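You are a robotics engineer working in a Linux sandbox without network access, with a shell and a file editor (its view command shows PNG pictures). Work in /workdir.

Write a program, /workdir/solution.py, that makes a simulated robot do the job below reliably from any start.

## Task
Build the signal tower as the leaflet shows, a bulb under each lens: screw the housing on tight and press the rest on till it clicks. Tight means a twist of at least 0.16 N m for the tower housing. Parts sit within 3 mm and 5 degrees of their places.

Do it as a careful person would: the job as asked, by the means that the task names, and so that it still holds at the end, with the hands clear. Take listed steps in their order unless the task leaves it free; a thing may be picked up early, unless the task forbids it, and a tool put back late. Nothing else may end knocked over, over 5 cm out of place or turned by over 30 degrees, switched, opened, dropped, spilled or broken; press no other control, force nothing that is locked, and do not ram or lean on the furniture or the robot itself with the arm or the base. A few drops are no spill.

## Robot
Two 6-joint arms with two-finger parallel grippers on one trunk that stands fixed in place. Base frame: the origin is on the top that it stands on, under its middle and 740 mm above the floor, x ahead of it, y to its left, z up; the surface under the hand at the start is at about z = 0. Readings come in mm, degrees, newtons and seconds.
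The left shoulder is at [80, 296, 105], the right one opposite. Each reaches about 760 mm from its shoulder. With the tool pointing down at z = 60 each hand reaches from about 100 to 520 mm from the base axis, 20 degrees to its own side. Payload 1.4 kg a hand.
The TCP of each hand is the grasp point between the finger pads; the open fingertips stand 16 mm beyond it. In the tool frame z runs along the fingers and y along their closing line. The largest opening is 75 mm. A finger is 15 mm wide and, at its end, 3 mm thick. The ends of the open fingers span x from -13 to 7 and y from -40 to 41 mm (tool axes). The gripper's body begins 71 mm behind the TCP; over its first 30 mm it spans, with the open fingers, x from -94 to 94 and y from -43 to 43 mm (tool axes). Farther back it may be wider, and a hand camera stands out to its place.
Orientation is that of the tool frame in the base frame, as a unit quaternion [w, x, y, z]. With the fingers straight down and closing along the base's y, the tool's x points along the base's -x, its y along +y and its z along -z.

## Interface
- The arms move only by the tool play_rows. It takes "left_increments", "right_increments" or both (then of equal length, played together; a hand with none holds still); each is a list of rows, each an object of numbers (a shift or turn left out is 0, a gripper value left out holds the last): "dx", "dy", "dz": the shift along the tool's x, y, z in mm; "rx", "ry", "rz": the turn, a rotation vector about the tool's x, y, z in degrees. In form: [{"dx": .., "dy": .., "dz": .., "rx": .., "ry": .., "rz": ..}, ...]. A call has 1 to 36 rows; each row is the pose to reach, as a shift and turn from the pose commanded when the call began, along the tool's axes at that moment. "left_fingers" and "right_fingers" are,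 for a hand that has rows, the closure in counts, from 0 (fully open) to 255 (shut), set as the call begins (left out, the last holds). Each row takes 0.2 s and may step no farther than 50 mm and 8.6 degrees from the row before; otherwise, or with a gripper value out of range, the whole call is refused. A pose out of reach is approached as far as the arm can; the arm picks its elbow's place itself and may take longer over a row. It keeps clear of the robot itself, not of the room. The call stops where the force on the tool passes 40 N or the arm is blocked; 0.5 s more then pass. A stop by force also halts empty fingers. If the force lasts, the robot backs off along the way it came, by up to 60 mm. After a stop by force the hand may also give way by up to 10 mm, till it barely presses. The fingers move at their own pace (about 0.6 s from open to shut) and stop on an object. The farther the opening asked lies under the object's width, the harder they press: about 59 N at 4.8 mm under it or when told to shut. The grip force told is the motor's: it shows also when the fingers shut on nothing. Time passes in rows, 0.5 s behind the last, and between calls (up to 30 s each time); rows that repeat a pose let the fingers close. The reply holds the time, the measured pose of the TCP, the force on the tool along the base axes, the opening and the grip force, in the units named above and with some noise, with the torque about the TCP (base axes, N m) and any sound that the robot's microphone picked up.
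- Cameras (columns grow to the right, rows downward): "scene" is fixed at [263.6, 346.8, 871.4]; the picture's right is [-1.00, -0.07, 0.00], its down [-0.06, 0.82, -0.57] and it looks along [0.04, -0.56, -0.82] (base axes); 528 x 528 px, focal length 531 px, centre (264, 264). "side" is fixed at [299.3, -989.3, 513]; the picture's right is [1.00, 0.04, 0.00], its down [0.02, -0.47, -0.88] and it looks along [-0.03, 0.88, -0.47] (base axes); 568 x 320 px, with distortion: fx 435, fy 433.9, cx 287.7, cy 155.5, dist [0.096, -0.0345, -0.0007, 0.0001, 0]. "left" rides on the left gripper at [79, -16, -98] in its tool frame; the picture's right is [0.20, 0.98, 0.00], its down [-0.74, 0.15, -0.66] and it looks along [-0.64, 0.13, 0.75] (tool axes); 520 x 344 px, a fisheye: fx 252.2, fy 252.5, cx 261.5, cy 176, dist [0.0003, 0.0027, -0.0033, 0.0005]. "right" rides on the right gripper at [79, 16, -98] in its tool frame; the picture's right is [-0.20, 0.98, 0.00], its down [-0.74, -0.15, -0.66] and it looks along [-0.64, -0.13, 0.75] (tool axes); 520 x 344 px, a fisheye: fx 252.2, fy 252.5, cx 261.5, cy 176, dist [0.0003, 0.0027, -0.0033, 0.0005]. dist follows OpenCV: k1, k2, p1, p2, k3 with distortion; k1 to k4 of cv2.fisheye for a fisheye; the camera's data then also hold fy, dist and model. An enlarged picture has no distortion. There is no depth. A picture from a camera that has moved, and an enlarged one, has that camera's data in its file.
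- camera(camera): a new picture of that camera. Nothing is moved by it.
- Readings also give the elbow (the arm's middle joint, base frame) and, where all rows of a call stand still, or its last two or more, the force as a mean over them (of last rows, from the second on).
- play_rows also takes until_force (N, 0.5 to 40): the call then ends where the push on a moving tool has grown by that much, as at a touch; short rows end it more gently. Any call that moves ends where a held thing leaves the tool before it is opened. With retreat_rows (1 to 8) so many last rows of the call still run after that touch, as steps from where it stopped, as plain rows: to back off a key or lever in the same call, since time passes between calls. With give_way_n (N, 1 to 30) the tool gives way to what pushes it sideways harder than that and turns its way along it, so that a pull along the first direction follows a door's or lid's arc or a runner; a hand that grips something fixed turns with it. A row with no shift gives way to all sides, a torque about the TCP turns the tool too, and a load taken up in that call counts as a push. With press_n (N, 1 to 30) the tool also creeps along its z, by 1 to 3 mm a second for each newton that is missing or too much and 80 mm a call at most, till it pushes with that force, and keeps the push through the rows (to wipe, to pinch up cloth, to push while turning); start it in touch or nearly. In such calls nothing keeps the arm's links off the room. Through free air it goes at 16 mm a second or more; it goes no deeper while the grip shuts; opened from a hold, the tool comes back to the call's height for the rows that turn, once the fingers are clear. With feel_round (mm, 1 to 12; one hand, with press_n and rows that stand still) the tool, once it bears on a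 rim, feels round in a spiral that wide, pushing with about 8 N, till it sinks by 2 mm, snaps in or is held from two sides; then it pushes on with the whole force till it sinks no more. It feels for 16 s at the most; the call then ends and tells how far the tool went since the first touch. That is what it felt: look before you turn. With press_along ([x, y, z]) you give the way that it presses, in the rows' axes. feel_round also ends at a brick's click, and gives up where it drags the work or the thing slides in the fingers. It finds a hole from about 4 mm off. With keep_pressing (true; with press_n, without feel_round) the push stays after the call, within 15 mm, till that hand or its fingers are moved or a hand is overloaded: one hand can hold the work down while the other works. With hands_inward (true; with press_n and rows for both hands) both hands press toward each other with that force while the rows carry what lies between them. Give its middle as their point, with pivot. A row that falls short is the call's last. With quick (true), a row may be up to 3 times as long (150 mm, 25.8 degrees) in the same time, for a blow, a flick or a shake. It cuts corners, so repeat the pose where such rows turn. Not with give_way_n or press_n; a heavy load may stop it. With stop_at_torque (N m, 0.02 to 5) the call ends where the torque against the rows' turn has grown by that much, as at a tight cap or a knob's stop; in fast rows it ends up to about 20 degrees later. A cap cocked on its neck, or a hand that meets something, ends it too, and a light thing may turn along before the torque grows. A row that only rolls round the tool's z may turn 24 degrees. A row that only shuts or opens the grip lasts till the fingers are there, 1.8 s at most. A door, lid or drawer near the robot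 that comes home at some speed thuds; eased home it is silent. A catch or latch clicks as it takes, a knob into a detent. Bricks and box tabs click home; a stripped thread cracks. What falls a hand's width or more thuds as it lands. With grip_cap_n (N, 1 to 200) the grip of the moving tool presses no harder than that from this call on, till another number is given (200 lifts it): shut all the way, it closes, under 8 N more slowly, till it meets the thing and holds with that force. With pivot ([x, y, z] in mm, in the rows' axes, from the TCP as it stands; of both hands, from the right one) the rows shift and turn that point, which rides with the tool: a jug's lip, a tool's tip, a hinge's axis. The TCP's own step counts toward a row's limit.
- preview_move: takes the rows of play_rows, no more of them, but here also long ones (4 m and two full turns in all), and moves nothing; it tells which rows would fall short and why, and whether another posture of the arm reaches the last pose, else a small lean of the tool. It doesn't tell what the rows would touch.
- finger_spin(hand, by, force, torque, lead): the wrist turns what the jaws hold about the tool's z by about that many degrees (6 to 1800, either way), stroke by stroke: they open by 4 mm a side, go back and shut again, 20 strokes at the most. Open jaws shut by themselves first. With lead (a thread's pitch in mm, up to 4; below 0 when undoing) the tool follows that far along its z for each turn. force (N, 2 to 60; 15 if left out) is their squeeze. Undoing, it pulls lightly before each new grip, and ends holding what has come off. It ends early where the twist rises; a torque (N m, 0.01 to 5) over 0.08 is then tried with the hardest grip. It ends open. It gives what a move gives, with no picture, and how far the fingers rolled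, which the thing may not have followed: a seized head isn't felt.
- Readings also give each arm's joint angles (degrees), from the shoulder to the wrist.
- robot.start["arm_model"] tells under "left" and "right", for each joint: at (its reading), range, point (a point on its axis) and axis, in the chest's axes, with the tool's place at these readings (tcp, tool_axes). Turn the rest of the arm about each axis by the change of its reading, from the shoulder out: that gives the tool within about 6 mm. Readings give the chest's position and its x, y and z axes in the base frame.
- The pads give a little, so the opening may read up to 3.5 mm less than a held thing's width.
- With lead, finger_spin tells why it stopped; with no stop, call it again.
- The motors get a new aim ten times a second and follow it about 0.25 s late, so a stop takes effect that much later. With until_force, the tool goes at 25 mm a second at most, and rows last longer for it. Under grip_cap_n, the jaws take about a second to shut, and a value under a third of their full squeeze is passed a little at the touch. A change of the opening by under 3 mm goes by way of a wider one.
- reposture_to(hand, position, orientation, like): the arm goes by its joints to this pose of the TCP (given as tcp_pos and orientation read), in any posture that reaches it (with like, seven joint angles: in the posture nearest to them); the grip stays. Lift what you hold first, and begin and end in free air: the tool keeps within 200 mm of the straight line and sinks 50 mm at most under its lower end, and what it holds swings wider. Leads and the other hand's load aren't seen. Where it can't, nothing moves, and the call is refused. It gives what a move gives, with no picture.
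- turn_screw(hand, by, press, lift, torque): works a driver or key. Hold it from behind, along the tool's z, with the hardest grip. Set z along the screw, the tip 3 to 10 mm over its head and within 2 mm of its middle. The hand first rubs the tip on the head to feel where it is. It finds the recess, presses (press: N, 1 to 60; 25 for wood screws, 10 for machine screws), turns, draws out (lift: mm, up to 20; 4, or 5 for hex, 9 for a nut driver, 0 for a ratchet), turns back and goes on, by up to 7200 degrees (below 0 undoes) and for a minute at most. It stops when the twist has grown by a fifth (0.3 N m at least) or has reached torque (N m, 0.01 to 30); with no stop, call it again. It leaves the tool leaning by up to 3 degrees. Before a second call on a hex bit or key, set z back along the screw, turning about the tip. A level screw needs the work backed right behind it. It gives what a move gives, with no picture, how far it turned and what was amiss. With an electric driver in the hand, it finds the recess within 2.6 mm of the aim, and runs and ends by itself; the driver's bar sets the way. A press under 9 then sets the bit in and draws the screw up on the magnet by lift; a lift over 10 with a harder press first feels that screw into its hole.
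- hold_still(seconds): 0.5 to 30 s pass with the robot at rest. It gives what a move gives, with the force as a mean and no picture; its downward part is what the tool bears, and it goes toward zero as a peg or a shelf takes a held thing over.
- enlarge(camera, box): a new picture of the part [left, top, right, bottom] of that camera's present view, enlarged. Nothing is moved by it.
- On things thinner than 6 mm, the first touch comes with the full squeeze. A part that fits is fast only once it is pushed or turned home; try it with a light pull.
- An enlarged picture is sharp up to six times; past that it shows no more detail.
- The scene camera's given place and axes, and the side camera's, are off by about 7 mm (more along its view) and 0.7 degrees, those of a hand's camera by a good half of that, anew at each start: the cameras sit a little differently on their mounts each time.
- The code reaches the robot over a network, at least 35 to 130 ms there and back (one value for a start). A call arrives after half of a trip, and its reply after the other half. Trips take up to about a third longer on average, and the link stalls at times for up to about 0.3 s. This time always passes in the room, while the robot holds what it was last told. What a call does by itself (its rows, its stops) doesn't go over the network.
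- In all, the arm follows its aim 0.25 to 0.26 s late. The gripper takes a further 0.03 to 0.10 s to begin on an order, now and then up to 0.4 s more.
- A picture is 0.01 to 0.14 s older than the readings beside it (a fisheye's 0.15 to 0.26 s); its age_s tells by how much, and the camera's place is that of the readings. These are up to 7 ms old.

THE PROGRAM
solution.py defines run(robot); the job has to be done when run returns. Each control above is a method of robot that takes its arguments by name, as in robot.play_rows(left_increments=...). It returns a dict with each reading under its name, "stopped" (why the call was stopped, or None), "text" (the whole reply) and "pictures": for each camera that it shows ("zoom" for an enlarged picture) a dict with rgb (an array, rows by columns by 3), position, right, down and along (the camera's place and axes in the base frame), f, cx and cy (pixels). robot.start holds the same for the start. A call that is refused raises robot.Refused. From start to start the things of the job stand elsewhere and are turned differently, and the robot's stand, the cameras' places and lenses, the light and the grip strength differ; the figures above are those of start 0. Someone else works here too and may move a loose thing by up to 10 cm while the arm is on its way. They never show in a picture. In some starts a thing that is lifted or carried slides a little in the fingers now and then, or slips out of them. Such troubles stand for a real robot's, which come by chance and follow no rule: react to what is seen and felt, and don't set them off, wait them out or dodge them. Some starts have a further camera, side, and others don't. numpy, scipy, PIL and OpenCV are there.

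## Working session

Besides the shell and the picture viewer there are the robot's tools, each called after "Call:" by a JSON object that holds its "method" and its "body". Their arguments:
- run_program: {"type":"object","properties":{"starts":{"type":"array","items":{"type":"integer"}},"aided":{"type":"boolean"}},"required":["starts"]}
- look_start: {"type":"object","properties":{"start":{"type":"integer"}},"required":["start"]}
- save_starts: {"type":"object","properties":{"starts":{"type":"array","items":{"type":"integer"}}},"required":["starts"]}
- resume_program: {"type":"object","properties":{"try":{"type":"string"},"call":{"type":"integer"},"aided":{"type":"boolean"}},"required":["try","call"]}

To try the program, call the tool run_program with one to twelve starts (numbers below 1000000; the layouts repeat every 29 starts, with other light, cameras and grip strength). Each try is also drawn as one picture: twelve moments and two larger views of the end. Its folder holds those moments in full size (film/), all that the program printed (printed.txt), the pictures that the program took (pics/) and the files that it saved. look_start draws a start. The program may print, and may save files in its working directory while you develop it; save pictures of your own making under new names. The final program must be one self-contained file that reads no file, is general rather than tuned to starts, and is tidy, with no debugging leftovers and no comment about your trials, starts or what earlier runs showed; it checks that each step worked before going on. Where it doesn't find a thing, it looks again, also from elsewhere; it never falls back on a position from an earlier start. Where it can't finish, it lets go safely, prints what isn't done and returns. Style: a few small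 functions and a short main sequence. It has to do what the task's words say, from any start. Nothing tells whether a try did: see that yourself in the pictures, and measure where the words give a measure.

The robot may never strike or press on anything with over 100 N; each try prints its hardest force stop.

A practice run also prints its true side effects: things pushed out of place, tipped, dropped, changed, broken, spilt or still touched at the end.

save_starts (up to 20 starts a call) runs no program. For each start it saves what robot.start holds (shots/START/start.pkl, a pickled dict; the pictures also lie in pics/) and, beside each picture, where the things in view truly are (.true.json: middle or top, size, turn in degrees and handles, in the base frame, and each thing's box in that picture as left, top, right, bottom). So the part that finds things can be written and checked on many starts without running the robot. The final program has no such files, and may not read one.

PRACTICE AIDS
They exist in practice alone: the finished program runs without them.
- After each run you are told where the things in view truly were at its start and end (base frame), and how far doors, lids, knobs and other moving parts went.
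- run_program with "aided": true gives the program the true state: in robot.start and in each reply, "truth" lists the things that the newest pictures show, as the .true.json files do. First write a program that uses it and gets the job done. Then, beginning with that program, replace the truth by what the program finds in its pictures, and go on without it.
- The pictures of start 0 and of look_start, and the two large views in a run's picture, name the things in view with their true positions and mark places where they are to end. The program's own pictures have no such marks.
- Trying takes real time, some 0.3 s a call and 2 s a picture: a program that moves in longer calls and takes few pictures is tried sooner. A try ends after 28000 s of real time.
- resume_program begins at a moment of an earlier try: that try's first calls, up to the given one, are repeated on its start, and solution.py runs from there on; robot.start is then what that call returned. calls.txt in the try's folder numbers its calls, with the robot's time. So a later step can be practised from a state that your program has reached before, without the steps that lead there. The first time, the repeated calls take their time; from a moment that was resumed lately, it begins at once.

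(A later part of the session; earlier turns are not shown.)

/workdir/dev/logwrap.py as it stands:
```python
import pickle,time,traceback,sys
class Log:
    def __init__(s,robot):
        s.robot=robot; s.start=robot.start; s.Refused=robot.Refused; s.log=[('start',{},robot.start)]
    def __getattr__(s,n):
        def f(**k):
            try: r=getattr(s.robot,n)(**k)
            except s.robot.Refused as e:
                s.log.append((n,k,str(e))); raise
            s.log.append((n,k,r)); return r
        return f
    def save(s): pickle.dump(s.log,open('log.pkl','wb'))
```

View /workdir/v/a.png

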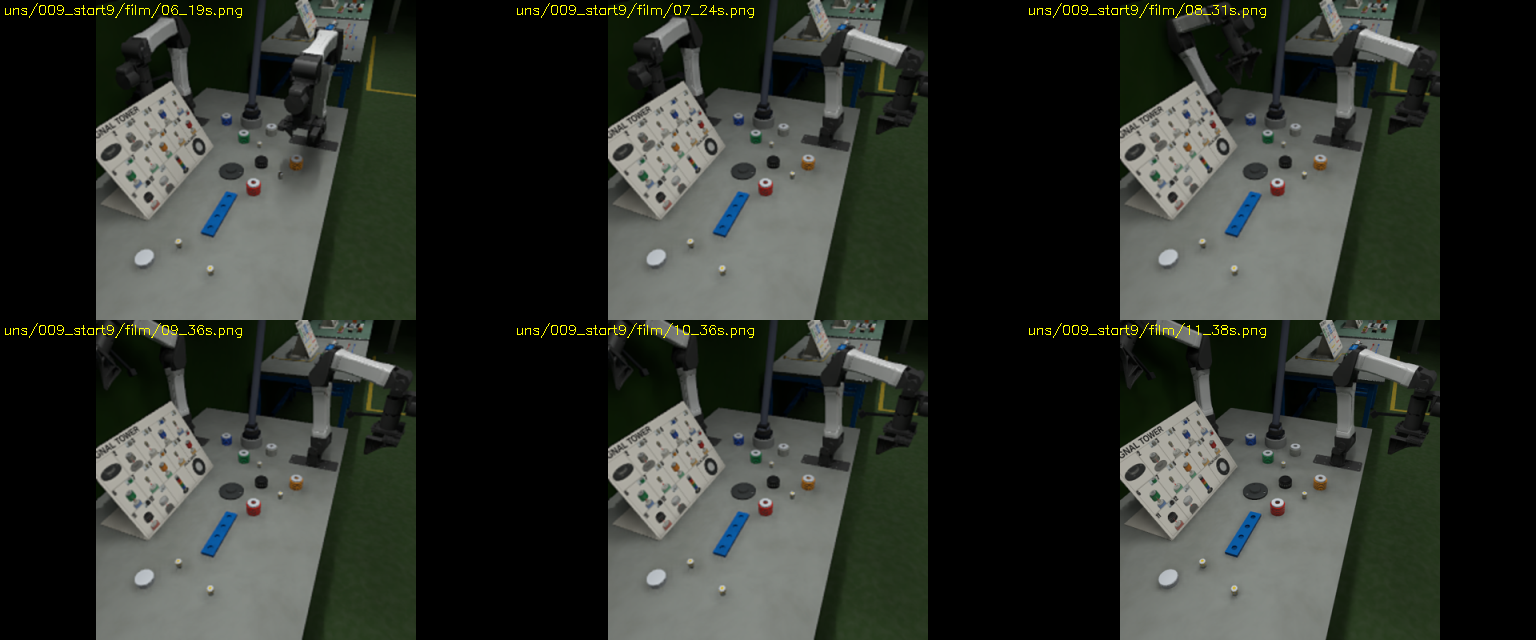

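```bash
cd /workdir; ls; ls src dev runs; wc -l src/* dev/*; cat src/a_geometry.py
```

```text
dev
lay.py
mont.py
pics
runs
shots
solution.py
src
start0
v
dev:
__pycache__
cam.py
fit.py
kin.py
lib.py
logwrap.py
mv.py
o1.txt
o2.txt
obs14.pkl
obs17.pkl
obs18.pkl
obs23.pkl
pose14.pkl
pose17.pkl
pose18.pkl
pose23.pkl
t1.py
t10.py
t2.py
t3.py
t4.py
t5.py
t6.py
t7.py
t8.py
t9.py

runs:
003_start14
004_start14
005_start5
006_start14
006_start17
006_start18
006_start23
007_start14
008_start23
009_start1
009_start11
009_start22
009_start32
009_start6
009_start9

src:
a_geometry.py
b_vision.py
d_arm.py
      131 src/a_geometry.py
      105 src/b_vision.py
      149 src/d_arm.py
        0 dev/__pycache__
       24 dev/cam.py
       87 dev/fit.py
       30 dev/kin.py
       14 dev/lib.py
       12 dev/logwrap.py
       37 dev/mv.py
       36 dev/o1.txt
       36 dev/o2.txt
   126887 dev/obs14.pkl
   126050 dev/obs17.pkl
   126237 dev/obs18.pkl
   120844 dev/obs23.pkl
   202905 dev/pose14.pkl
   201630 dev/pose17.pkl
   201509 dev/pose18.pkl
   196187 dev/pose23.pkl
       15 dev/t1.py
        8 dev/t10.py
       18 dev/t2.py
       29 dev/t3.py
       42 dev/t4.py
       44 dev/t5.py
       31 dev/t6.py
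       18 dev/t7.py
       22 dev/t8.py
       27 dev/t9.py
  1303164 total
"""Build the signal tower: housing, four times bulb and lens, buzzer, cap.

The parts are found by fitting their turned outlines to the pictures. The same sightings
calibrate the arms and the cameras. Lengths are in mm, in the robot's base frame.
"""
import cv2
import numpy as np
from scipy.sparse.csgraph import shortest_path
from scipy.spatial.transform import Rotation

UP = np.array([0., 0., 1.])
ORDER = ["housing", "bulb", "blue", "bulb", "green", "bulb", "orange", "bulb", "red", "buzzer", "cap"]


class Trouble(Exception):
    """A step did not work."""


# ---------------------------------------------------------------- geometry

def unit(v):
    return v / (np.linalg.norm(v, axis=-1, keepdims=True) + 1e-12)


def dot(a, b):
    return np.sum(a * b, axis=-1)


def turned(R, v):
    return (R @ v[..., None])[..., 0]


def rotation(vector):
    return Rotation.from_rotvec(vector).as_matrix()


def heading(angle):
    return np.stack([np.cos(angle), np.sin(angle), 0 * angle], -1)


def angle_between(a, b):
    return np.degrees(np.arccos(np.clip(dot(a, b), -1, 1)))


def frame_about(axis, toward):
    """Axes with z along the axis and x as near as can be to the given direction."""
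    y = unit(np.cross(axis, toward))
    return np.stack([np.cross(y, axis), y, axis + 0 * y], -1)


def grid(span, step):
    x = np.arange(-(span // step), span // step + 1) * step
    return np.stack(np.broadcast_arrays(x[None, :], x[:, None], 0.), -1)


def tool_axes(azimuth, tilt):
    """The fingers close level and point down, leaning by the tilt toward the azimuth (radians)."""
    azimuth, tilt = np.broadcast_arrays(azimuth, tilt)
    z = np.sin(tilt)[..., None] * heading(azimuth) - np.cos(tilt)[..., None] * UP
    y = np.cross(UP, heading(azimuth))
    return np.stack([np.cross(y, z), y, z], -1)


# ---------------------------------------------------------------- kinematics

SHOULDER = {"left": np.array([60., 300., 105.]), "right": np.array([60., -300., 105.])}
OFFSET, UPPER_ARM, FOREARM, WRIST_LINK, TOOL = 20., 264., 252.3, 74.1, np.array([44., 0., 166.1])
LIMITS = np.radians([[-145, -85, 14, -71, -80, -115], [145, 115, 156, 99.5, 80, 115]])
HOME = np.radians([0, 25, 59, 96, 0, 0])
MOUNT = {"left": (np.array([78.8, -16.3, -97.8]), rotation(np.radians([-34.36, -27.98, 74.71]))),
         "right": (np.array([78.5, 16.3, -98.3]), rotation(np.radians([-29.49, -36.27, 96.79])))}


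def chain(q):
    """Shoulder, elbow, wrist, wrist centre and TCP (from the first axis), and the tool's axes."""
    out = heading(q[..., 0])
    across = np.cross(UP, out)
    points = [OFFSET * out]
    for length, pitch in zip((UPPER_ARM, FOREARM, WRIST_LINK), np.moveaxis(np.cumsum(q[..., 1:4], -1), -1, 0)):
        link = np.sin(pitch)[..., None] * out + np.cos(pitch)[..., None] * UP
        points.append(points[-1] + length * link)
    z = np.cos(q[..., 4:5]) * link + np.sin(q[..., 4:5]) * across
    x = np.cross(across, link)
    x = np.cos(q[..., 5:6]) * x + np.sin(q[..., 5:6]) * np.cross(z, x)
    R = np.stack([x, np.cross(z, x), z], -1)
    return [*points, points[-1] + R @ TOOL], R


def joints(tcp, R):
    """The inverse of chain; a pose out of reach gets a straight elbow."""
    centre = tcp - R @ TOOL
    out = unit(centre * [1, 1, 0])
    across = np.cross(UP, out)
    side = dot(R[..., 2], across)
    link = unit(R[..., 2] - side[..., None] * across)
    wrist = centre - WRIST_LINK * link - OFFSET * out
    bend = np.arccos(np.clip((dot(wrist, wrist) - UPPER_ARM ** 2 - FOREARM ** 2) / (2 * UPPER_ARM * FOREARM), -1, 1))
    lean = np.arctan2(dot(wrist, out), wrist[..., 2])
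    lean = lean - np.arctan2(FOREARM * np.sin(bend), UPPER_ARM + FOREARM * np.cos(bend))
    pitch = np.arctan2(dot(link, out), link[..., 2]) % (2 * np.pi)
    x = np.cross(across, link)
    roll = np.arctan2(dot(np.cross(x, R[..., 0]), R[..., 2]), dot(x, R[..., 0]))
    return np.stack([np.arctan2(out[..., 1], out[..., 0]), lean, bend, pitch - lean - bend, np.arcsin(side), roll], -1)


# What calibration finds for each arm and camera, by its likely size: shift and turn of the camera,
# then for an arm the joints' offsets, its own shift and the sag of shoulder and wrist.
ARM_SPREAD = np.r_[[3.] * 3, [.005] * 3, np.radians([.7, .7, .7, 4, 2.5, 2.5]), [4.] * 3, .005, .02]
FIXED_SPREAD = np.r_[[6.] * 3, [.01] * 3]


def joint_error(error, q):
    sag = np.zeros(np.shape(q))
    sag[..., 1] = error[15] * np.sin(q[..., 1])
    sag[..., 3] = error[16] * np.sin(q[..., 1:4].sum(-1))
    return error[6:12] + sag


def arm_origin(hand, error):
    return SHOULDER[hand] + error[12:15] + chain(HOME)[0][-1] - chain(HOME + error[6:12])[0][-1]


def true_camera(name, error, place, axes):
    """Where a camera truly is, from the place and axes that its picture gives."""
    if name in MOUNT:
        R = axes @ MOUNT[name][1].T
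        q = joints(place - R @ MOUNT[name][0] - SHOULDER[name], R)
        points, R = chain(q + joint_error(error, q))
        place, axes = arm_origin(name, error) + points[-1] + R @ MOUNT[name][0], R @ MOUNT[name][1]
    return place + axes @ error[:3], axes @ rotation(error[3:6])
wc: dev/__pycache__: Is a directory
```

```bash
cd /workdir; cat src/b_vision.py src/d_arm.py; cat solution.py
```

```text
# ---------------------------------------------------------------- pictures

class View:
    """A picture with its camera."""

    def __init__(self, name, picture):
        self.name, self.rgb, self.blurred = name, picture["rgb"], {}
        axes = np.stack([picture["right"], picture["down"], picture["along"]], 1)
        self.told = np.array(picture["position"], float), Rotation.from_matrix(axes).as_matrix()
        self.eye, self.axes = self.told
        self.focal = np.array([picture["f"], picture.get("fy", picture["f"])])
        self.middle = np.array([picture["cx"], picture["cy"]]) - .5
        self.lens, self.dist = picture.get("model"), picture.get("dist")
        self.size = np.array(self.rgb.shape[1::-1])

    def correct(self, error):
        self.eye, self.axes = true_camera(self.name, error, *self.told)
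        return self

    def project(self, points):
        local = (points - self.eye) @ self.axes
        if self.lens == "fisheye":
            r = np.hypot(local[..., 0], local[..., 1]) + 1e-9
            angle = np.minimum(np.arctan2(r, local[..., 2]), 1.6)
            xy = local[..., :2] * (angle * np.polyval([*self.dist[::-1], 1], angle ** 2) / r)[..., None]
        else:
            xy = local[..., :2] / np.maximum(local[..., 2:], 1.)
            if self.lens == "radial":
                xy = xy * np.polyval([self.dist[1], self.dist[0], 1], np.minimum(dot(xy, xy), 1))[..., None]
        return xy * self.focal + self.middle

    def inside(self, pixels):
        ok = np.all((pixels > 2) & (pixels < self.size - 3), -1)
        return ok & (np.linalg.norm(pixels - self.middle, axis=-1) < 255) if self.lens == "fisheye" else ok

    def scale(self, point):
        """Pixels for each mm at this point."""
        return self.focal[0] / np.linalg.norm(point - self.eye)

    def colours(self, pixels, blur=1.):
        """The logarithm of the colour at these pixels, so that shade cancels in differences."""
        blur = round(max(blur, .5) * 2) / 2
        if blur not in self.blurred:
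            self.blurred[blur] = cv2.GaussianBlur(np.log(self.rgb.astype(np.float32) + 12), (0, 0), blur)
        rows = np.clip(pixels, -9, 9999).reshape(-1, *pixels.shape[-2:]).astype(np.float32)
        found = [cv2.remap(self.blurred[blur], rows[i:i + 30000], None, cv2.INTER_LINEAR, None, cv2.BORDER_REPLICATE)
                 for i in range(0, len(rows), 30000)]
        return np.concatenate(found).reshape(*pixels.shape[:-1], 3)

    def contrast(self, pixels, directions, blur=1.):
        step = directions * blur
        return np.linalg.norm(self.colours(pixels + step, blur) - self.colours(pixels - step, blur), axis=-1)


# ---------------------------------------------------------------- the leaflet

LEAFLET_WIDTH, LEAFLET_LENGTH, LEAFLET_DEPTH, LEAFLET_LEAN = 420., 297., 193., np.radians(27)
BLUE, GREEN, ORANGE, RED, INK = np.array([[-17, -12, -4], [-17, -6, -10], [-1, -6, -15], [-3, -16, -15], [-12] * 3]) / 10
# Place on the sheet, way to the blank paper on either side, and colour against that paper.
DRAWINGS = [(80, 219, 28, BLUE), (-163, 131, 28, GREEN), (0, 131, 28, ORANGE), (162, 131, 28, RED), (20, 61, 24, RED),
            (20, 40, 24, GREEN), (20, 17, 28, INK), (-163, 49, 29, INK), (142, 68, 38, INK), (142, 20, 38, INK),
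            (-162, 215, 45, INK), (-81, 219, 28, INK / 2), (-81, 15, 30, INK * .7), (162, 186, 29, BLUE * .3),
            (-81, 99, 29, GREEN * .3), (81, 99, 29, ORANGE * .3), (162, 99, 27, ORANGE * .3), (-163, 12, 29, RED * .35)]


def leaflet_fit(view, poses):
    """How many drawings show at each pose (x, y of the lower edge's middle, direction of that edge)."""
    along = heading(poses[:, 2])
    slope = np.sin(LEAFLET_LEAN) * np.cross(UP, along) + np.cos(LEAFLET_LEAN) * UP
    foot = poses * [1, 1, 0]
    total = 0
    for u, w, beside, colour in DRAWINGS:
        pixels = view.project((foot + w * slope)[:, None] + along[:, None] * (u + beside * np.array([[0], [-1], [1]])))
        seen = view.colours(pixels, 1.5)
        miss = seen[:, :1] - seen[:, 1:] - colour
        miss -= .4 * miss.mean(-1, keepdims=True)
        total += np.maximum(1 - np.sqrt(dot(miss, miss).max(1) / (colour @ colour)) * 2, 0) * view.inside(pixels[:, 0])
    return total * (dot(np.cross(along, slope), view.eye - foot) > 0)


def best_poses(views, middle, spans, steps, count):
    ranges = [m + np.arange(-a, a + 1e-6, b) for m, a, b in zip(middle, spans, steps)]
    poses = np.stack(np.meshgrid(*ranges), -1).reshape(-1, 3)
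    scores = sum(leaflet_fit(view, poses) for view in views)
    return [(scores[i], poses[i]) for i in np.argsort(-scores)[:count]]


def find_leaflet(view):
    """The number of drawings seen, and the leaflet's pose."""
    rough = best_poses([view], (480, 0, 0), (300, 480, np.pi), (10, 10, .08), 30)
    return max((best_poses([view], pose, (12, 12, .08), (3, 3, .02), 1)[0] for _, pose in rough), key=lambda b: b[0])


def leaflet_faces(pose):
    """The leaflet and its prop as a prism: outward normals and their offsets."""
    along = heading(pose[2])
    back = np.cross(UP, along)
    foot = pose * [1, 1, 0]
    ridge = foot + LEAFLET_LENGTH * (np.sin(LEAFLET_LEAN) * back + np.cos(LEAFLET_LEAN) * UP)
    rear = foot + LEAFLET_DEPTH * back
    faces = [(unit(np.cross(along, ridge - foot)), foot), (unit(np.cross(ridge - rear, along)), rear), (UP, ridge),
             (along, foot + along * LEAFLET_WIDTH / 2), (-along, foot - along * LEAFLET_WIDTH / 2), (-back, foot)]
    return np.array([n for n, _ in faces]), np.array([n @ p for n, p in faces])


# ---------------------------------------------------------------- moving an arm

FULL_OPENING = 75.
FINGER = np.array([[-3, 2, 12, 4], [-4, 4, 1, 7], [-18, 3, 0, 4], [-3, 8, -18, 9], [-30, 4, -18, 8], [-5, 17, -42, 14],
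                   [-40, 14, -44, 15], [-80, 14, -52, 15]])     # balls: x, y beyond the pad, z, radius
BODY = np.array([[-20, 20, -80, 28], [-20, -20, -80, 28], [-70, 20, -80, 28], [-70, -20, -80, 28], [-44, 0, -120, 36],
                 [40, 0, -112, 16], [-44, 0, -166, 42]])
STAND = [(-8, 0, 50, 55), (-10, 0, 40, 110), (-35, 0, 35, 260), (-90, 0, 50, 800)]      # posts: x, y, radius, height


class Arm:
    """One arm, moved in true poses: its calibration stands between them and its readings."""

    def __init__(self, cell, hand):
        self.cell, self.hand = cell, hand
        self.held = None        # foot and axis in the tool's frame are the held part's own

    @property
    def error(self):
        return self.cell.errors[self.hand]

    def reading(self, name):
        return self.cell.reply[f"{self.hand}_{name}"]

    def read_pose(self):
        return np.array(self.reading("tcp_pos")), Rotation.from_quat(np.roll(self.reading("orientation"), -1)).as_matrix()

    def q(self):
        tcp, R = self.read_pose()
        q = joints(tcp - SHOULDER[self.hand], R)
        return q + joint_error(self.error, q)

    def pose(self, q=None):
        points, R = chain(self.q() if q is None else q)
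        return points[-1] + arm_origin(self.hand, self.error), R

    def solve(self, tcp, R):
        return joints(tcp - arm_origin(self.hand, self.error), R)

    def allows(self, q):
        both = np.stack([q, q - joint_error(self.error, q)])
        return np.all((both > LIMITS[0]) & (both < LIMITS[1]), axis=(0, -1))

    def balls(self, q, opening):
        """Fingers, hand and links as balls: their middles and radii."""
        (shoulder, elbow, wrist, centre, tcp), R = chain(q)
        finger = FINGER + [0, opening / 2, 0, 0]
        local = [finger, finger * [1, -1, 1, 1], [[*(MOUNT[self.hand][0] + [6, 0, -7]), 20]], BODY]
        if self.held:
            local.insert(0, self.held.balls())
        local = np.vstack(local)
        motor = centre + 55 * unit(np.cross(centre - wrist, np.cross(UP, shoulder)))
        links = [motor, wrist, elbow] + [a + t * (b - a) for a, b in ((wrist, elbow), (elbow, shoulder))
                                         for t in (.16, .32, .48, .64, .8)]
        middles = np.concatenate([tcp[..., None, :] + local[:, :3] @ np.swapaxes(R, -1, -2), np.stack(links, -2)], -2)
        return middles + arm_origin(self.hand, self.error), np.r_[local[:, 3], 38, 44, 52, [36] * 10]

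    def clearance(self, q, opening, posts):
        """The least distance from the arm and its load to anything else, for each posture."""
        middles, radii = self.balls(q, opening)
        posts = np.array([*posts, *STAND, (*SHOULDER[self.hand][:2], 46, 140)])
        beside = np.linalg.norm(middles[..., None, :2] - posts[:, :2], axis=-1) - posts[:, 2]
        above = middles[..., None, 2] - posts[:, 3]
        gaps = np.where((beside > 0) & (above > 0), np.hypot(beside, above), np.maximum(beside, above))
        gaps[..., -5:, -1] = np.inf
        gap = np.minimum(gaps.min(-1), middles[..., 2] + np.where(radii < 10, 15, 0))
        if self.cell.leaflet is not None:
            normals, offsets = leaflet_faces(self.cell.leaflet)
            gap = np.minimum(gap, (middles @ normals.T - offsets).max(-1) - 8)
        other = next(arm for arm in self.cell.arms if arm is not self)
        others, sizes = other.balls(other.q(), FULL_OPENING)
        others, sizes = np.vstack([others[sizes > 14], SHOULDER[other.hand] - [0, 0, 35]]), np.r_[sizes[sizes > 14], 65]
        squares = dot(middles, middles)[..., None] - 2 * middles @ others.T + dot(others, others)
        gap = np.minimum(gap, (np.sqrt(np.abs(squares)) - sizes).min(-1) - 15)
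        return (gap - radii).min(-1)

    def posture(self, pan, radius, height, tilt, turn=0.):
        """Joints for a TCP given about the arm's first axis (angles in radians)."""
        pan, radius, height = np.broadcast_arrays(pan, radius, height)
        tcp = radius[..., None] * heading(pan) + (height - SHOULDER[self.hand][2])[..., None] * UP
        return joints(tcp, tool_axes(pan + turn, tilt))

    def route(self, goal):
        """Postures that lead to the goal well clear of everything."""
        start, opening, posts = self.q(), self.reading("opening"), self.cell.posts()
        nodes = [start, goal]
        for q in (start, goal):
            tcp, R = self.pose(q)
            nodes += [self.solve(tcp + rise * UP, R) for rise in (35, 80)]
            nodes += [self.posture(q[0], *rest) for rest in ((190, 120, .2), (190, 240, .5), (300, 150, .4),
                                                             (330, 290, .6), (470, 170, .6), (400, 400, 1.1))]
        nodes = np.array([q for i, q in enumerate(nodes) if i < 2 or self.allows(q)])
        costs = np.zeros((len(nodes), len(nodes)))
        least = min(5, self.clearance(nodes[:2], opening, posts).min() - 2)
        for i, j in zip(*np.triu_indices(len(nodes), 1)):
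            length = np.linalg.norm((nodes[i] - nodes[j]) * [400, 400, 300, 200, 150, 80])
            gaps = self.clearance(np.linspace(nodes[i], nodes[j], int(length / 20) + 3), opening, posts)
            if gaps.min() > least:
                costs[i, j] = 20 + length * (1 + np.mean(np.maximum(45 - gaps, 0) ** 2) / 30)
        before = shortest_path(costs, directed=False, indices=1, return_predecessors=True)[1]
        if before[0] < 0:
            raise Trouble(f"the {self.hand} arm has no clear way")
        path = [0]
        while path[-1] != 1:
            path.append(before[path[-1]])
        return nodes[path]

    def rows(self, postures):
        """The rows that lead through these true postures."""
        here, axes = self.read_pose()
        points, R = chain(postures - joint_error(self.error, postures))
        shifts = (points[-1] + SHOULDER[self.hand] - here) @ axes
        turns = Rotation.from_matrix(axes.T @ R).as_rotvec(degrees=True)
        return [dict(zip(("dx", "dy", "dz", "rx", "ry", "rz"), row)) for row in np.c_[shifts, turns].tolist()]

    def play(self, rows, opening=None, **options):
        options[f"{self.hand}_increments"] = rows
        if opening is not None:
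            options[f"{self.hand}_fingers"] = int(round(255 * (1 - opening / FULL_OPENING)))
        self.cell.reply = self.cell.robot.play_rows(**options)
        return self.cell.reply["stopped"]

    def follow(self, postures, step=35, **options):
        """Pass through the postures in rows of at most this step; a stop on the way is trouble."""
        fine = np.vstack([np.linspace(a, b, 200) for a, b in zip(postures, postures[1:])])
        tcp, R = self.pose(fine)
        turns = np.degrees(Rotation.from_matrix(R[1:] @ np.swapaxes(R[:-1], 1, 2)).magnitude())
        way = np.r_[0, np.cumsum(np.maximum(np.linalg.norm(np.diff(tcp, axis=0), axis=1) / step, turns / 6) + 1e-9)]
        marks = np.linspace(0, way[-1], int(way[-1]) + 2)[1:]
        marks = np.stack([np.interp(marks, way, column) for column in fine.T], 1)
        for piece in np.array_split(marks, len(marks) // 34 + 1):
            stopped = self.play(self.rows(np.vstack([piece, piece[-1], piece[-1]])), **options)
            if stopped:
                raise Trouble(f"the {self.hand} arm was stopped: {stopped}")

    def travel(self, goal):
        self.follow(self.route(goal))

    def move(self, tcp, R, within=2., step=20):
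        """Go straight to a pose nearby, and take up what the joints' friction leaves over."""
        for _ in range(4):
            here, axes = self.pose()
            turn = Rotation.from_matrix(R @ axes.T).as_rotvec()
            if np.linalg.norm(tcp - here) < within and np.linalg.norm(turn) < np.radians(within):
                return
            share = np.linspace(0, 1, 6)[:, None]
            self.follow(self.solve(here + share * (tcp - here), rotation(share * turn) @ axes), step)

import sys,glob; sys.path.insert(0,'/workdir/dev')
for f in sorted(glob.glob('/workdir/src/*.py')): exec(compile(open(f).read(),f,'exec'))
from logwrap import Log
class Cell:
    def __init__(s,robot):
        s.robot=robot; s.reply=robot.start; s.errors={h:0*ARM_SPREAD for h in SHOULDER}; s.arms=[Arm(s,h) for h in SHOULDER]
        t=[t for t in robot.start['truth'] if t['name']=='leaflet'][0]; a=np.radians(t['yaw'])
        s.leaflet=np.r_[(np.array(t['centre'])-96.5*np.cross(UP,heading(a)))[:2],a]
    def posts(s): return []
def tiles(robot):
    v=View('scene',robot.start['pictures']['scene'])
    px=v.project(grid(600,50)+[400,0,0]); P=(grid(600,50)+[400,0,0])
    px=px[(P[...,0]>-1)&(P[...,0]<800)]
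    lo,hi=np.maximum(px.min(0),0),np.minimum(px.max(0),v.size)
    side=min(300*v.scale(np.array([350,0,0]))*1.15,264)
    n=np.ceil((hi-lo-side)/(side*.82)).astype(int)+1
    for x in np.linspace(lo[0],hi[0]-side,n[0]):
        for y in np.linspace(lo[1],hi[1]-side,n[1]):
            robot.enlarge(camera='scene',box=[float(x),float(y),float(x+side),float(y+side)])
def run(robot):
    robot=Log(robot); c=Cell(robot)
    try:
        for a in c.arms:
            a.travel(a.posture(a.q()[0],190,150,0.))
        robot.camera(camera='scene')
        tiles(robot)
        for a in c.arms:
            s=1 if a.hand=='right' else -1
            for pan in (85,45,5,-35,-75):
                q=a.posture(np.radians(pan*s),190,150,0.)
                if a.clearance(q,75,[])<20: print('skip',a.hand,pan); continue
                try: a.travel(q)
                except Trouble as e: print(e,pan)
                robot.camera(camera=a.hand)
                extra=[l for l in c.reply['text'].split('\n') if not l.startswith(('left_','right_','chest','t:','left joints allow','right joints allow'))]
                if extra: print(pan,extra)
    finally: robot.save()
```

```bash
cd /workdir; cat dev/fit.py dev/lib.py dev/logwrap.py mont.py
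```

```text
import numpy as np, cv2
from cam import *
UP=np.array([0.,0.,1.])
def unit(v): return v/np.linalg.norm(v,axis=-1,keepdims=True)
# outline (r,z) from foot to top, further rings
SHAPES={
 'lens':([(25,0),(25,34),(21,34),(21,39.5),(19.5,41)],[(9,41)]),
 'buzzer':([(25,0),(25,24),(21,24),(21,29.5),(19.5,31)],[]),
 'cap':([(25,0),(25,17),(23,19)],[]),
 'bulb':([(7,0),(7,8),(8,8),(8,24.5),(6.5,26)],[(3.7,26)]),
 'base':([(45,0),(45,8),(20,8),(20,18.5),(18.5,20)],[]),
}
def axes_about(a,x):
    y=unit(np.cross(a,x)); return np.stack([np.cross(y,a),y,a],1)
def edges(shape,foot,axis,eye,n=40):
    prof,marks=SHAPES[shape] if isinstance(shape,str) else shape
    prof=np.array(prof,float)
    F=axes_about(axis,eye-foot); e=(eye-foot)@F
    P,T,I=[],[],[]
    a=(np.arange(n)+.5)*2*np.pi/n
    for i,(r,z) in enumerate([*prof,*marks]):
        P.append(np.c_[r*np.cos(a),r*np.sin(a),z+0*a]); T.append(np.c_[-np.sin(a),np.cos(a),0*a]); I+=[i]*n
    for i,((r,z0),(r1,z1)) in enumerate(zip(prof,prof[1:])):
        if r==r1 and e[0]>r:
            z=np.arange(z0+1,z1-.5,2.); b=np.arccos(r/e[0])
            for s in (-1,1):
                P.append(np.c_[r*np.cos(b)+0*z,s*r*np.sin(b)+0*z,z]); T.append(0*P[-1]+UP); I+=[100+i]*len(z)
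    P,T,I=np.vstack(P),np.vstack(T),np.array(I)
    Q=P[:,None]+unit(e-P)[:,None]*np.array([.7,1.5,3,5,8,12,18,26,36])[:,None]
    lim=np.interp(Q[...,2],prof[:,1]+np.arange(len(prof))*1e-6,prof[:,0],left=0,right=0)
    ok=~(np.hypot(Q[...,0],Q[...,1])<lim-.05).any(1)
    return foot+P[ok]@F.T,T[ok]@F.T,I[ok]
def sample(im,uv):
    sh=uv.shape[:-1]; u=uv.reshape(-1,sh[-1],2).astype(np.float32)
    return cv2.remap(im,u,None,cv2.INTER_LINEAR,borderMode=cv2.BORDER_REPLICATE).reshape(*sh,-1)
def smooth(v,sig):
    key=round(sig,1)
    if not hasattr(v,'cache'): v.cache={}
    if key not in v.cache: v.cache[key]=cv2.GaussianBlur(np.log(v.rgb.astype(np.float32)+12),(0,0),key)
    return v.cache[key]
def normals(v,P,T):
    uv=v.project(P); t=unit(v.project(P+.1*T)-uv); return uv,np.stack([-t[...,1],t[...,0]],-1)
def offsets(v,uv,nr,reach,sig=1.0):
    s=np.linspace(-reach,reach,31); im=smooth(v,sig)
    Q=uv[:,None]+nr[:,None]*s[:,None]
    g=np.linalg.norm(sample(im,Q+.7*nr[:,None])-sample(im,Q-.7*nr[:,None]),axis=-1)
    peak=np.zeros_like(g,bool); peak[:,1:-1]=(g[:,1:-1]>=g[:,:-2])&(g[:,1:-1]>g[:,2:])
    k=np.clip((np.sqrt(g)*peak*np.exp(-(s/reach)**2*1.5)).argmax(1),1,29); i=np.arange(len(k))
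    a,b,c=g[i,k-1],g[i,k],g[i,k+1]
    d=s[k]+(s[1]-s[0])*np.clip(.5*(a-c)/np.minimum(a-2*b+c,-1e-9),-.5,.5)
    h,w=im.shape[:2]; inside=(uv>2).all(1)&(uv<[w-3,h-3]).all(1)
    return d,b*peak[i,k]*inside
def refine(v,shape,foot,axis,sd_pos=(30,30,30),sd_tilt=8,reaches=(2.5,1.8,1.2,.8,.6,.6)):
    f0,a0=foot.copy(),axis.copy()
    for mm in reaches:
        P,T,I=edges(shape,foot,axis,v.p); uv,nr=normals(v,P,T)
        px=v.f[0]/np.linalg.norm(foot-v.p)
        d,g=offsets(v,uv,nr,max(mm*px,1.5))
        J=np.stack([((v.project(P+.1*e)-uv)*nr).sum(1)*10 for e in np.eye(3)],1)
        Jr=np.cross(P-foot,J)[:,:2]
        A=np.c_[J,Jr]; w0=g/(g+.04); sc=max(mm*px/4,.4); w=w0
        pr=1/np.array([*sd_pos,np.radians(sd_tilt),np.radians(sd_tilt)])**2
        x0=np.r_[f0-foot,np.cross(axis,a0)[:2]]
        for _ in range(5):
            H=(A.T*w)@A/sc**2/4+np.diag(pr)
            x=np.linalg.solve(H,(A.T*w)@d/sc**2/4+pr*x0)
            w=w0/(1+((d-A@x)/sc)**2)**2
        foot=foot+x[:3]; axis=Rotation.from_rotvec([*x[3:],0]).apply(axis)
    return foot,axis,w.mean(),np.sqrt(np.diag(np.linalg.inv(H)))
def scan(v,shape,foot,axis,shifts,sig=1.2):
    P,T,I=edges(shape,foot,axis,v.p,24); uv,nr=normals(v,P,T); im=smooth(v,sig)
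    Q=v.project(P+shifts[:,None])
    g=np.linalg.norm(sample(im,Q+sig*nr)-sample(im,Q-sig*nr),axis=-1)
    t=nr[:,::-1]*[1,-1]
    h=np.linalg.norm(sample(im,Q+sig*t)-sample(im,Q-sig*t),axis=-1)
    return (g*g/(g*g+4*h*h+.04**2)).mean(1)
def grid(r,step):
    x=np.arange(-r,r+.01,step); return np.stack(np.meshgrid(x,x,[0]),-1).reshape(-1,3)
def overlay(v,items,sc=1,crop=None):
    im=cv2.resize(v.rgb[...,::-1],None,fx=sc,fy=sc,interpolation=cv2.INTER_CUBIC)
    for shape,foot,axis in items:
        P,T,I=edges(shape,foot,axis,v.p); uv=(v.project(P)+.5)*sc-.5
        for u in uv:
            if np.abs(u).max()<5e3: cv2.circle(im,(int(u[0]*16),int(u[1]*16)),14,(255,0,255),-1,cv2.LINE_AA,4)
    if crop:
        c=uv.mean(0).astype(int); im=cv2.getRectSubPix(im,(crop,crop),tuple(map(float,c)))
    return im
import glob,sys,pickle,json,time
sys.path.insert(0,'/workdir')
from mont import mont
for f in sorted(glob.glob('/workdir/src/*.py')): exec(compile(open(f).read(),f,'exec'))
np.set_printoptions(precision=2,suppress=True,linewidth=170)
def truth(s):
    d={}
    for f in glob.glob(f'/workdir/shots/{s%29}/pics/*.true.json'):
        for t in json.load(open(f))['things']: d[(t['name'],tuple(t['centre']))]=t
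    return list(d.values())
def start(s): return pickle.load(open(f'/workdir/shots/{s}/start.pkl','rb'))
def true_leaflet(s):
    t=[t for t in truth(s) if t['name']=='leaflet'][0]; a=np.radians(t['yaw'])
    return np.r_[(np.array(t['centre'])-96.5*np.cross(UP,heading(a)))[:2],a]
import pickle,time,traceback,sys
class Log:
    def __init__(s,robot):
        s.robot=robot; s.start=robot.start; s.Refused=robot.Refused; s.log=[('start',{},robot.start)]
    def __getattr__(s,n):
        def f(**k):
            try: r=getattr(s.robot,n)(**k)
            except s.robot.Refused as e:
                s.log.append((n,k,str(e))); raise
            s.log.append((n,k,r)); return r
        return f
    def save(s): pickle.dump(s.log,open('log.pkl','wb'))
import sys,cv2,numpy as np
def mont(files,out,cols,scale=1,labels=None):
    ims=[]
    for i,f in enumerate(files):
        im=cv2.imread(f) if isinstance(f,str) else f
        if scale!=1: im=cv2.resize(im,None,fx=scale,fy=scale,interpolation=cv2.INTER_CUBIC if scale>1 else cv2.INTER_AREA)
        im=np.ascontiguousarray(im)
        lab=labels[i] if labels else (f[-30:] if isinstance(f,str) else str(i))
        cv2.putText(im,str(lab),(3,14),0,0.45,(0,255,255),1)
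        ims.append(im)
    h=max(i.shape[0] for i in ims);w=max(i.shape[1] for i in ims)
    rows=(len(ims)+cols-1)//cols
    M=np.zeros((rows*h,cols*w,3),np.uint8)
    for k,im in enumerate(ims):
        M[k//cols*h:k//cols*h+im.shape[0],k%cols*w:k%cols*w+im.shape[1]]=im
    cv2.imwrite(out,M)
if __name__=='__main__':
    mont(sys.argv[4:],sys.argv[1],int(sys.argv[2]),float(sys.argv[3]))
```

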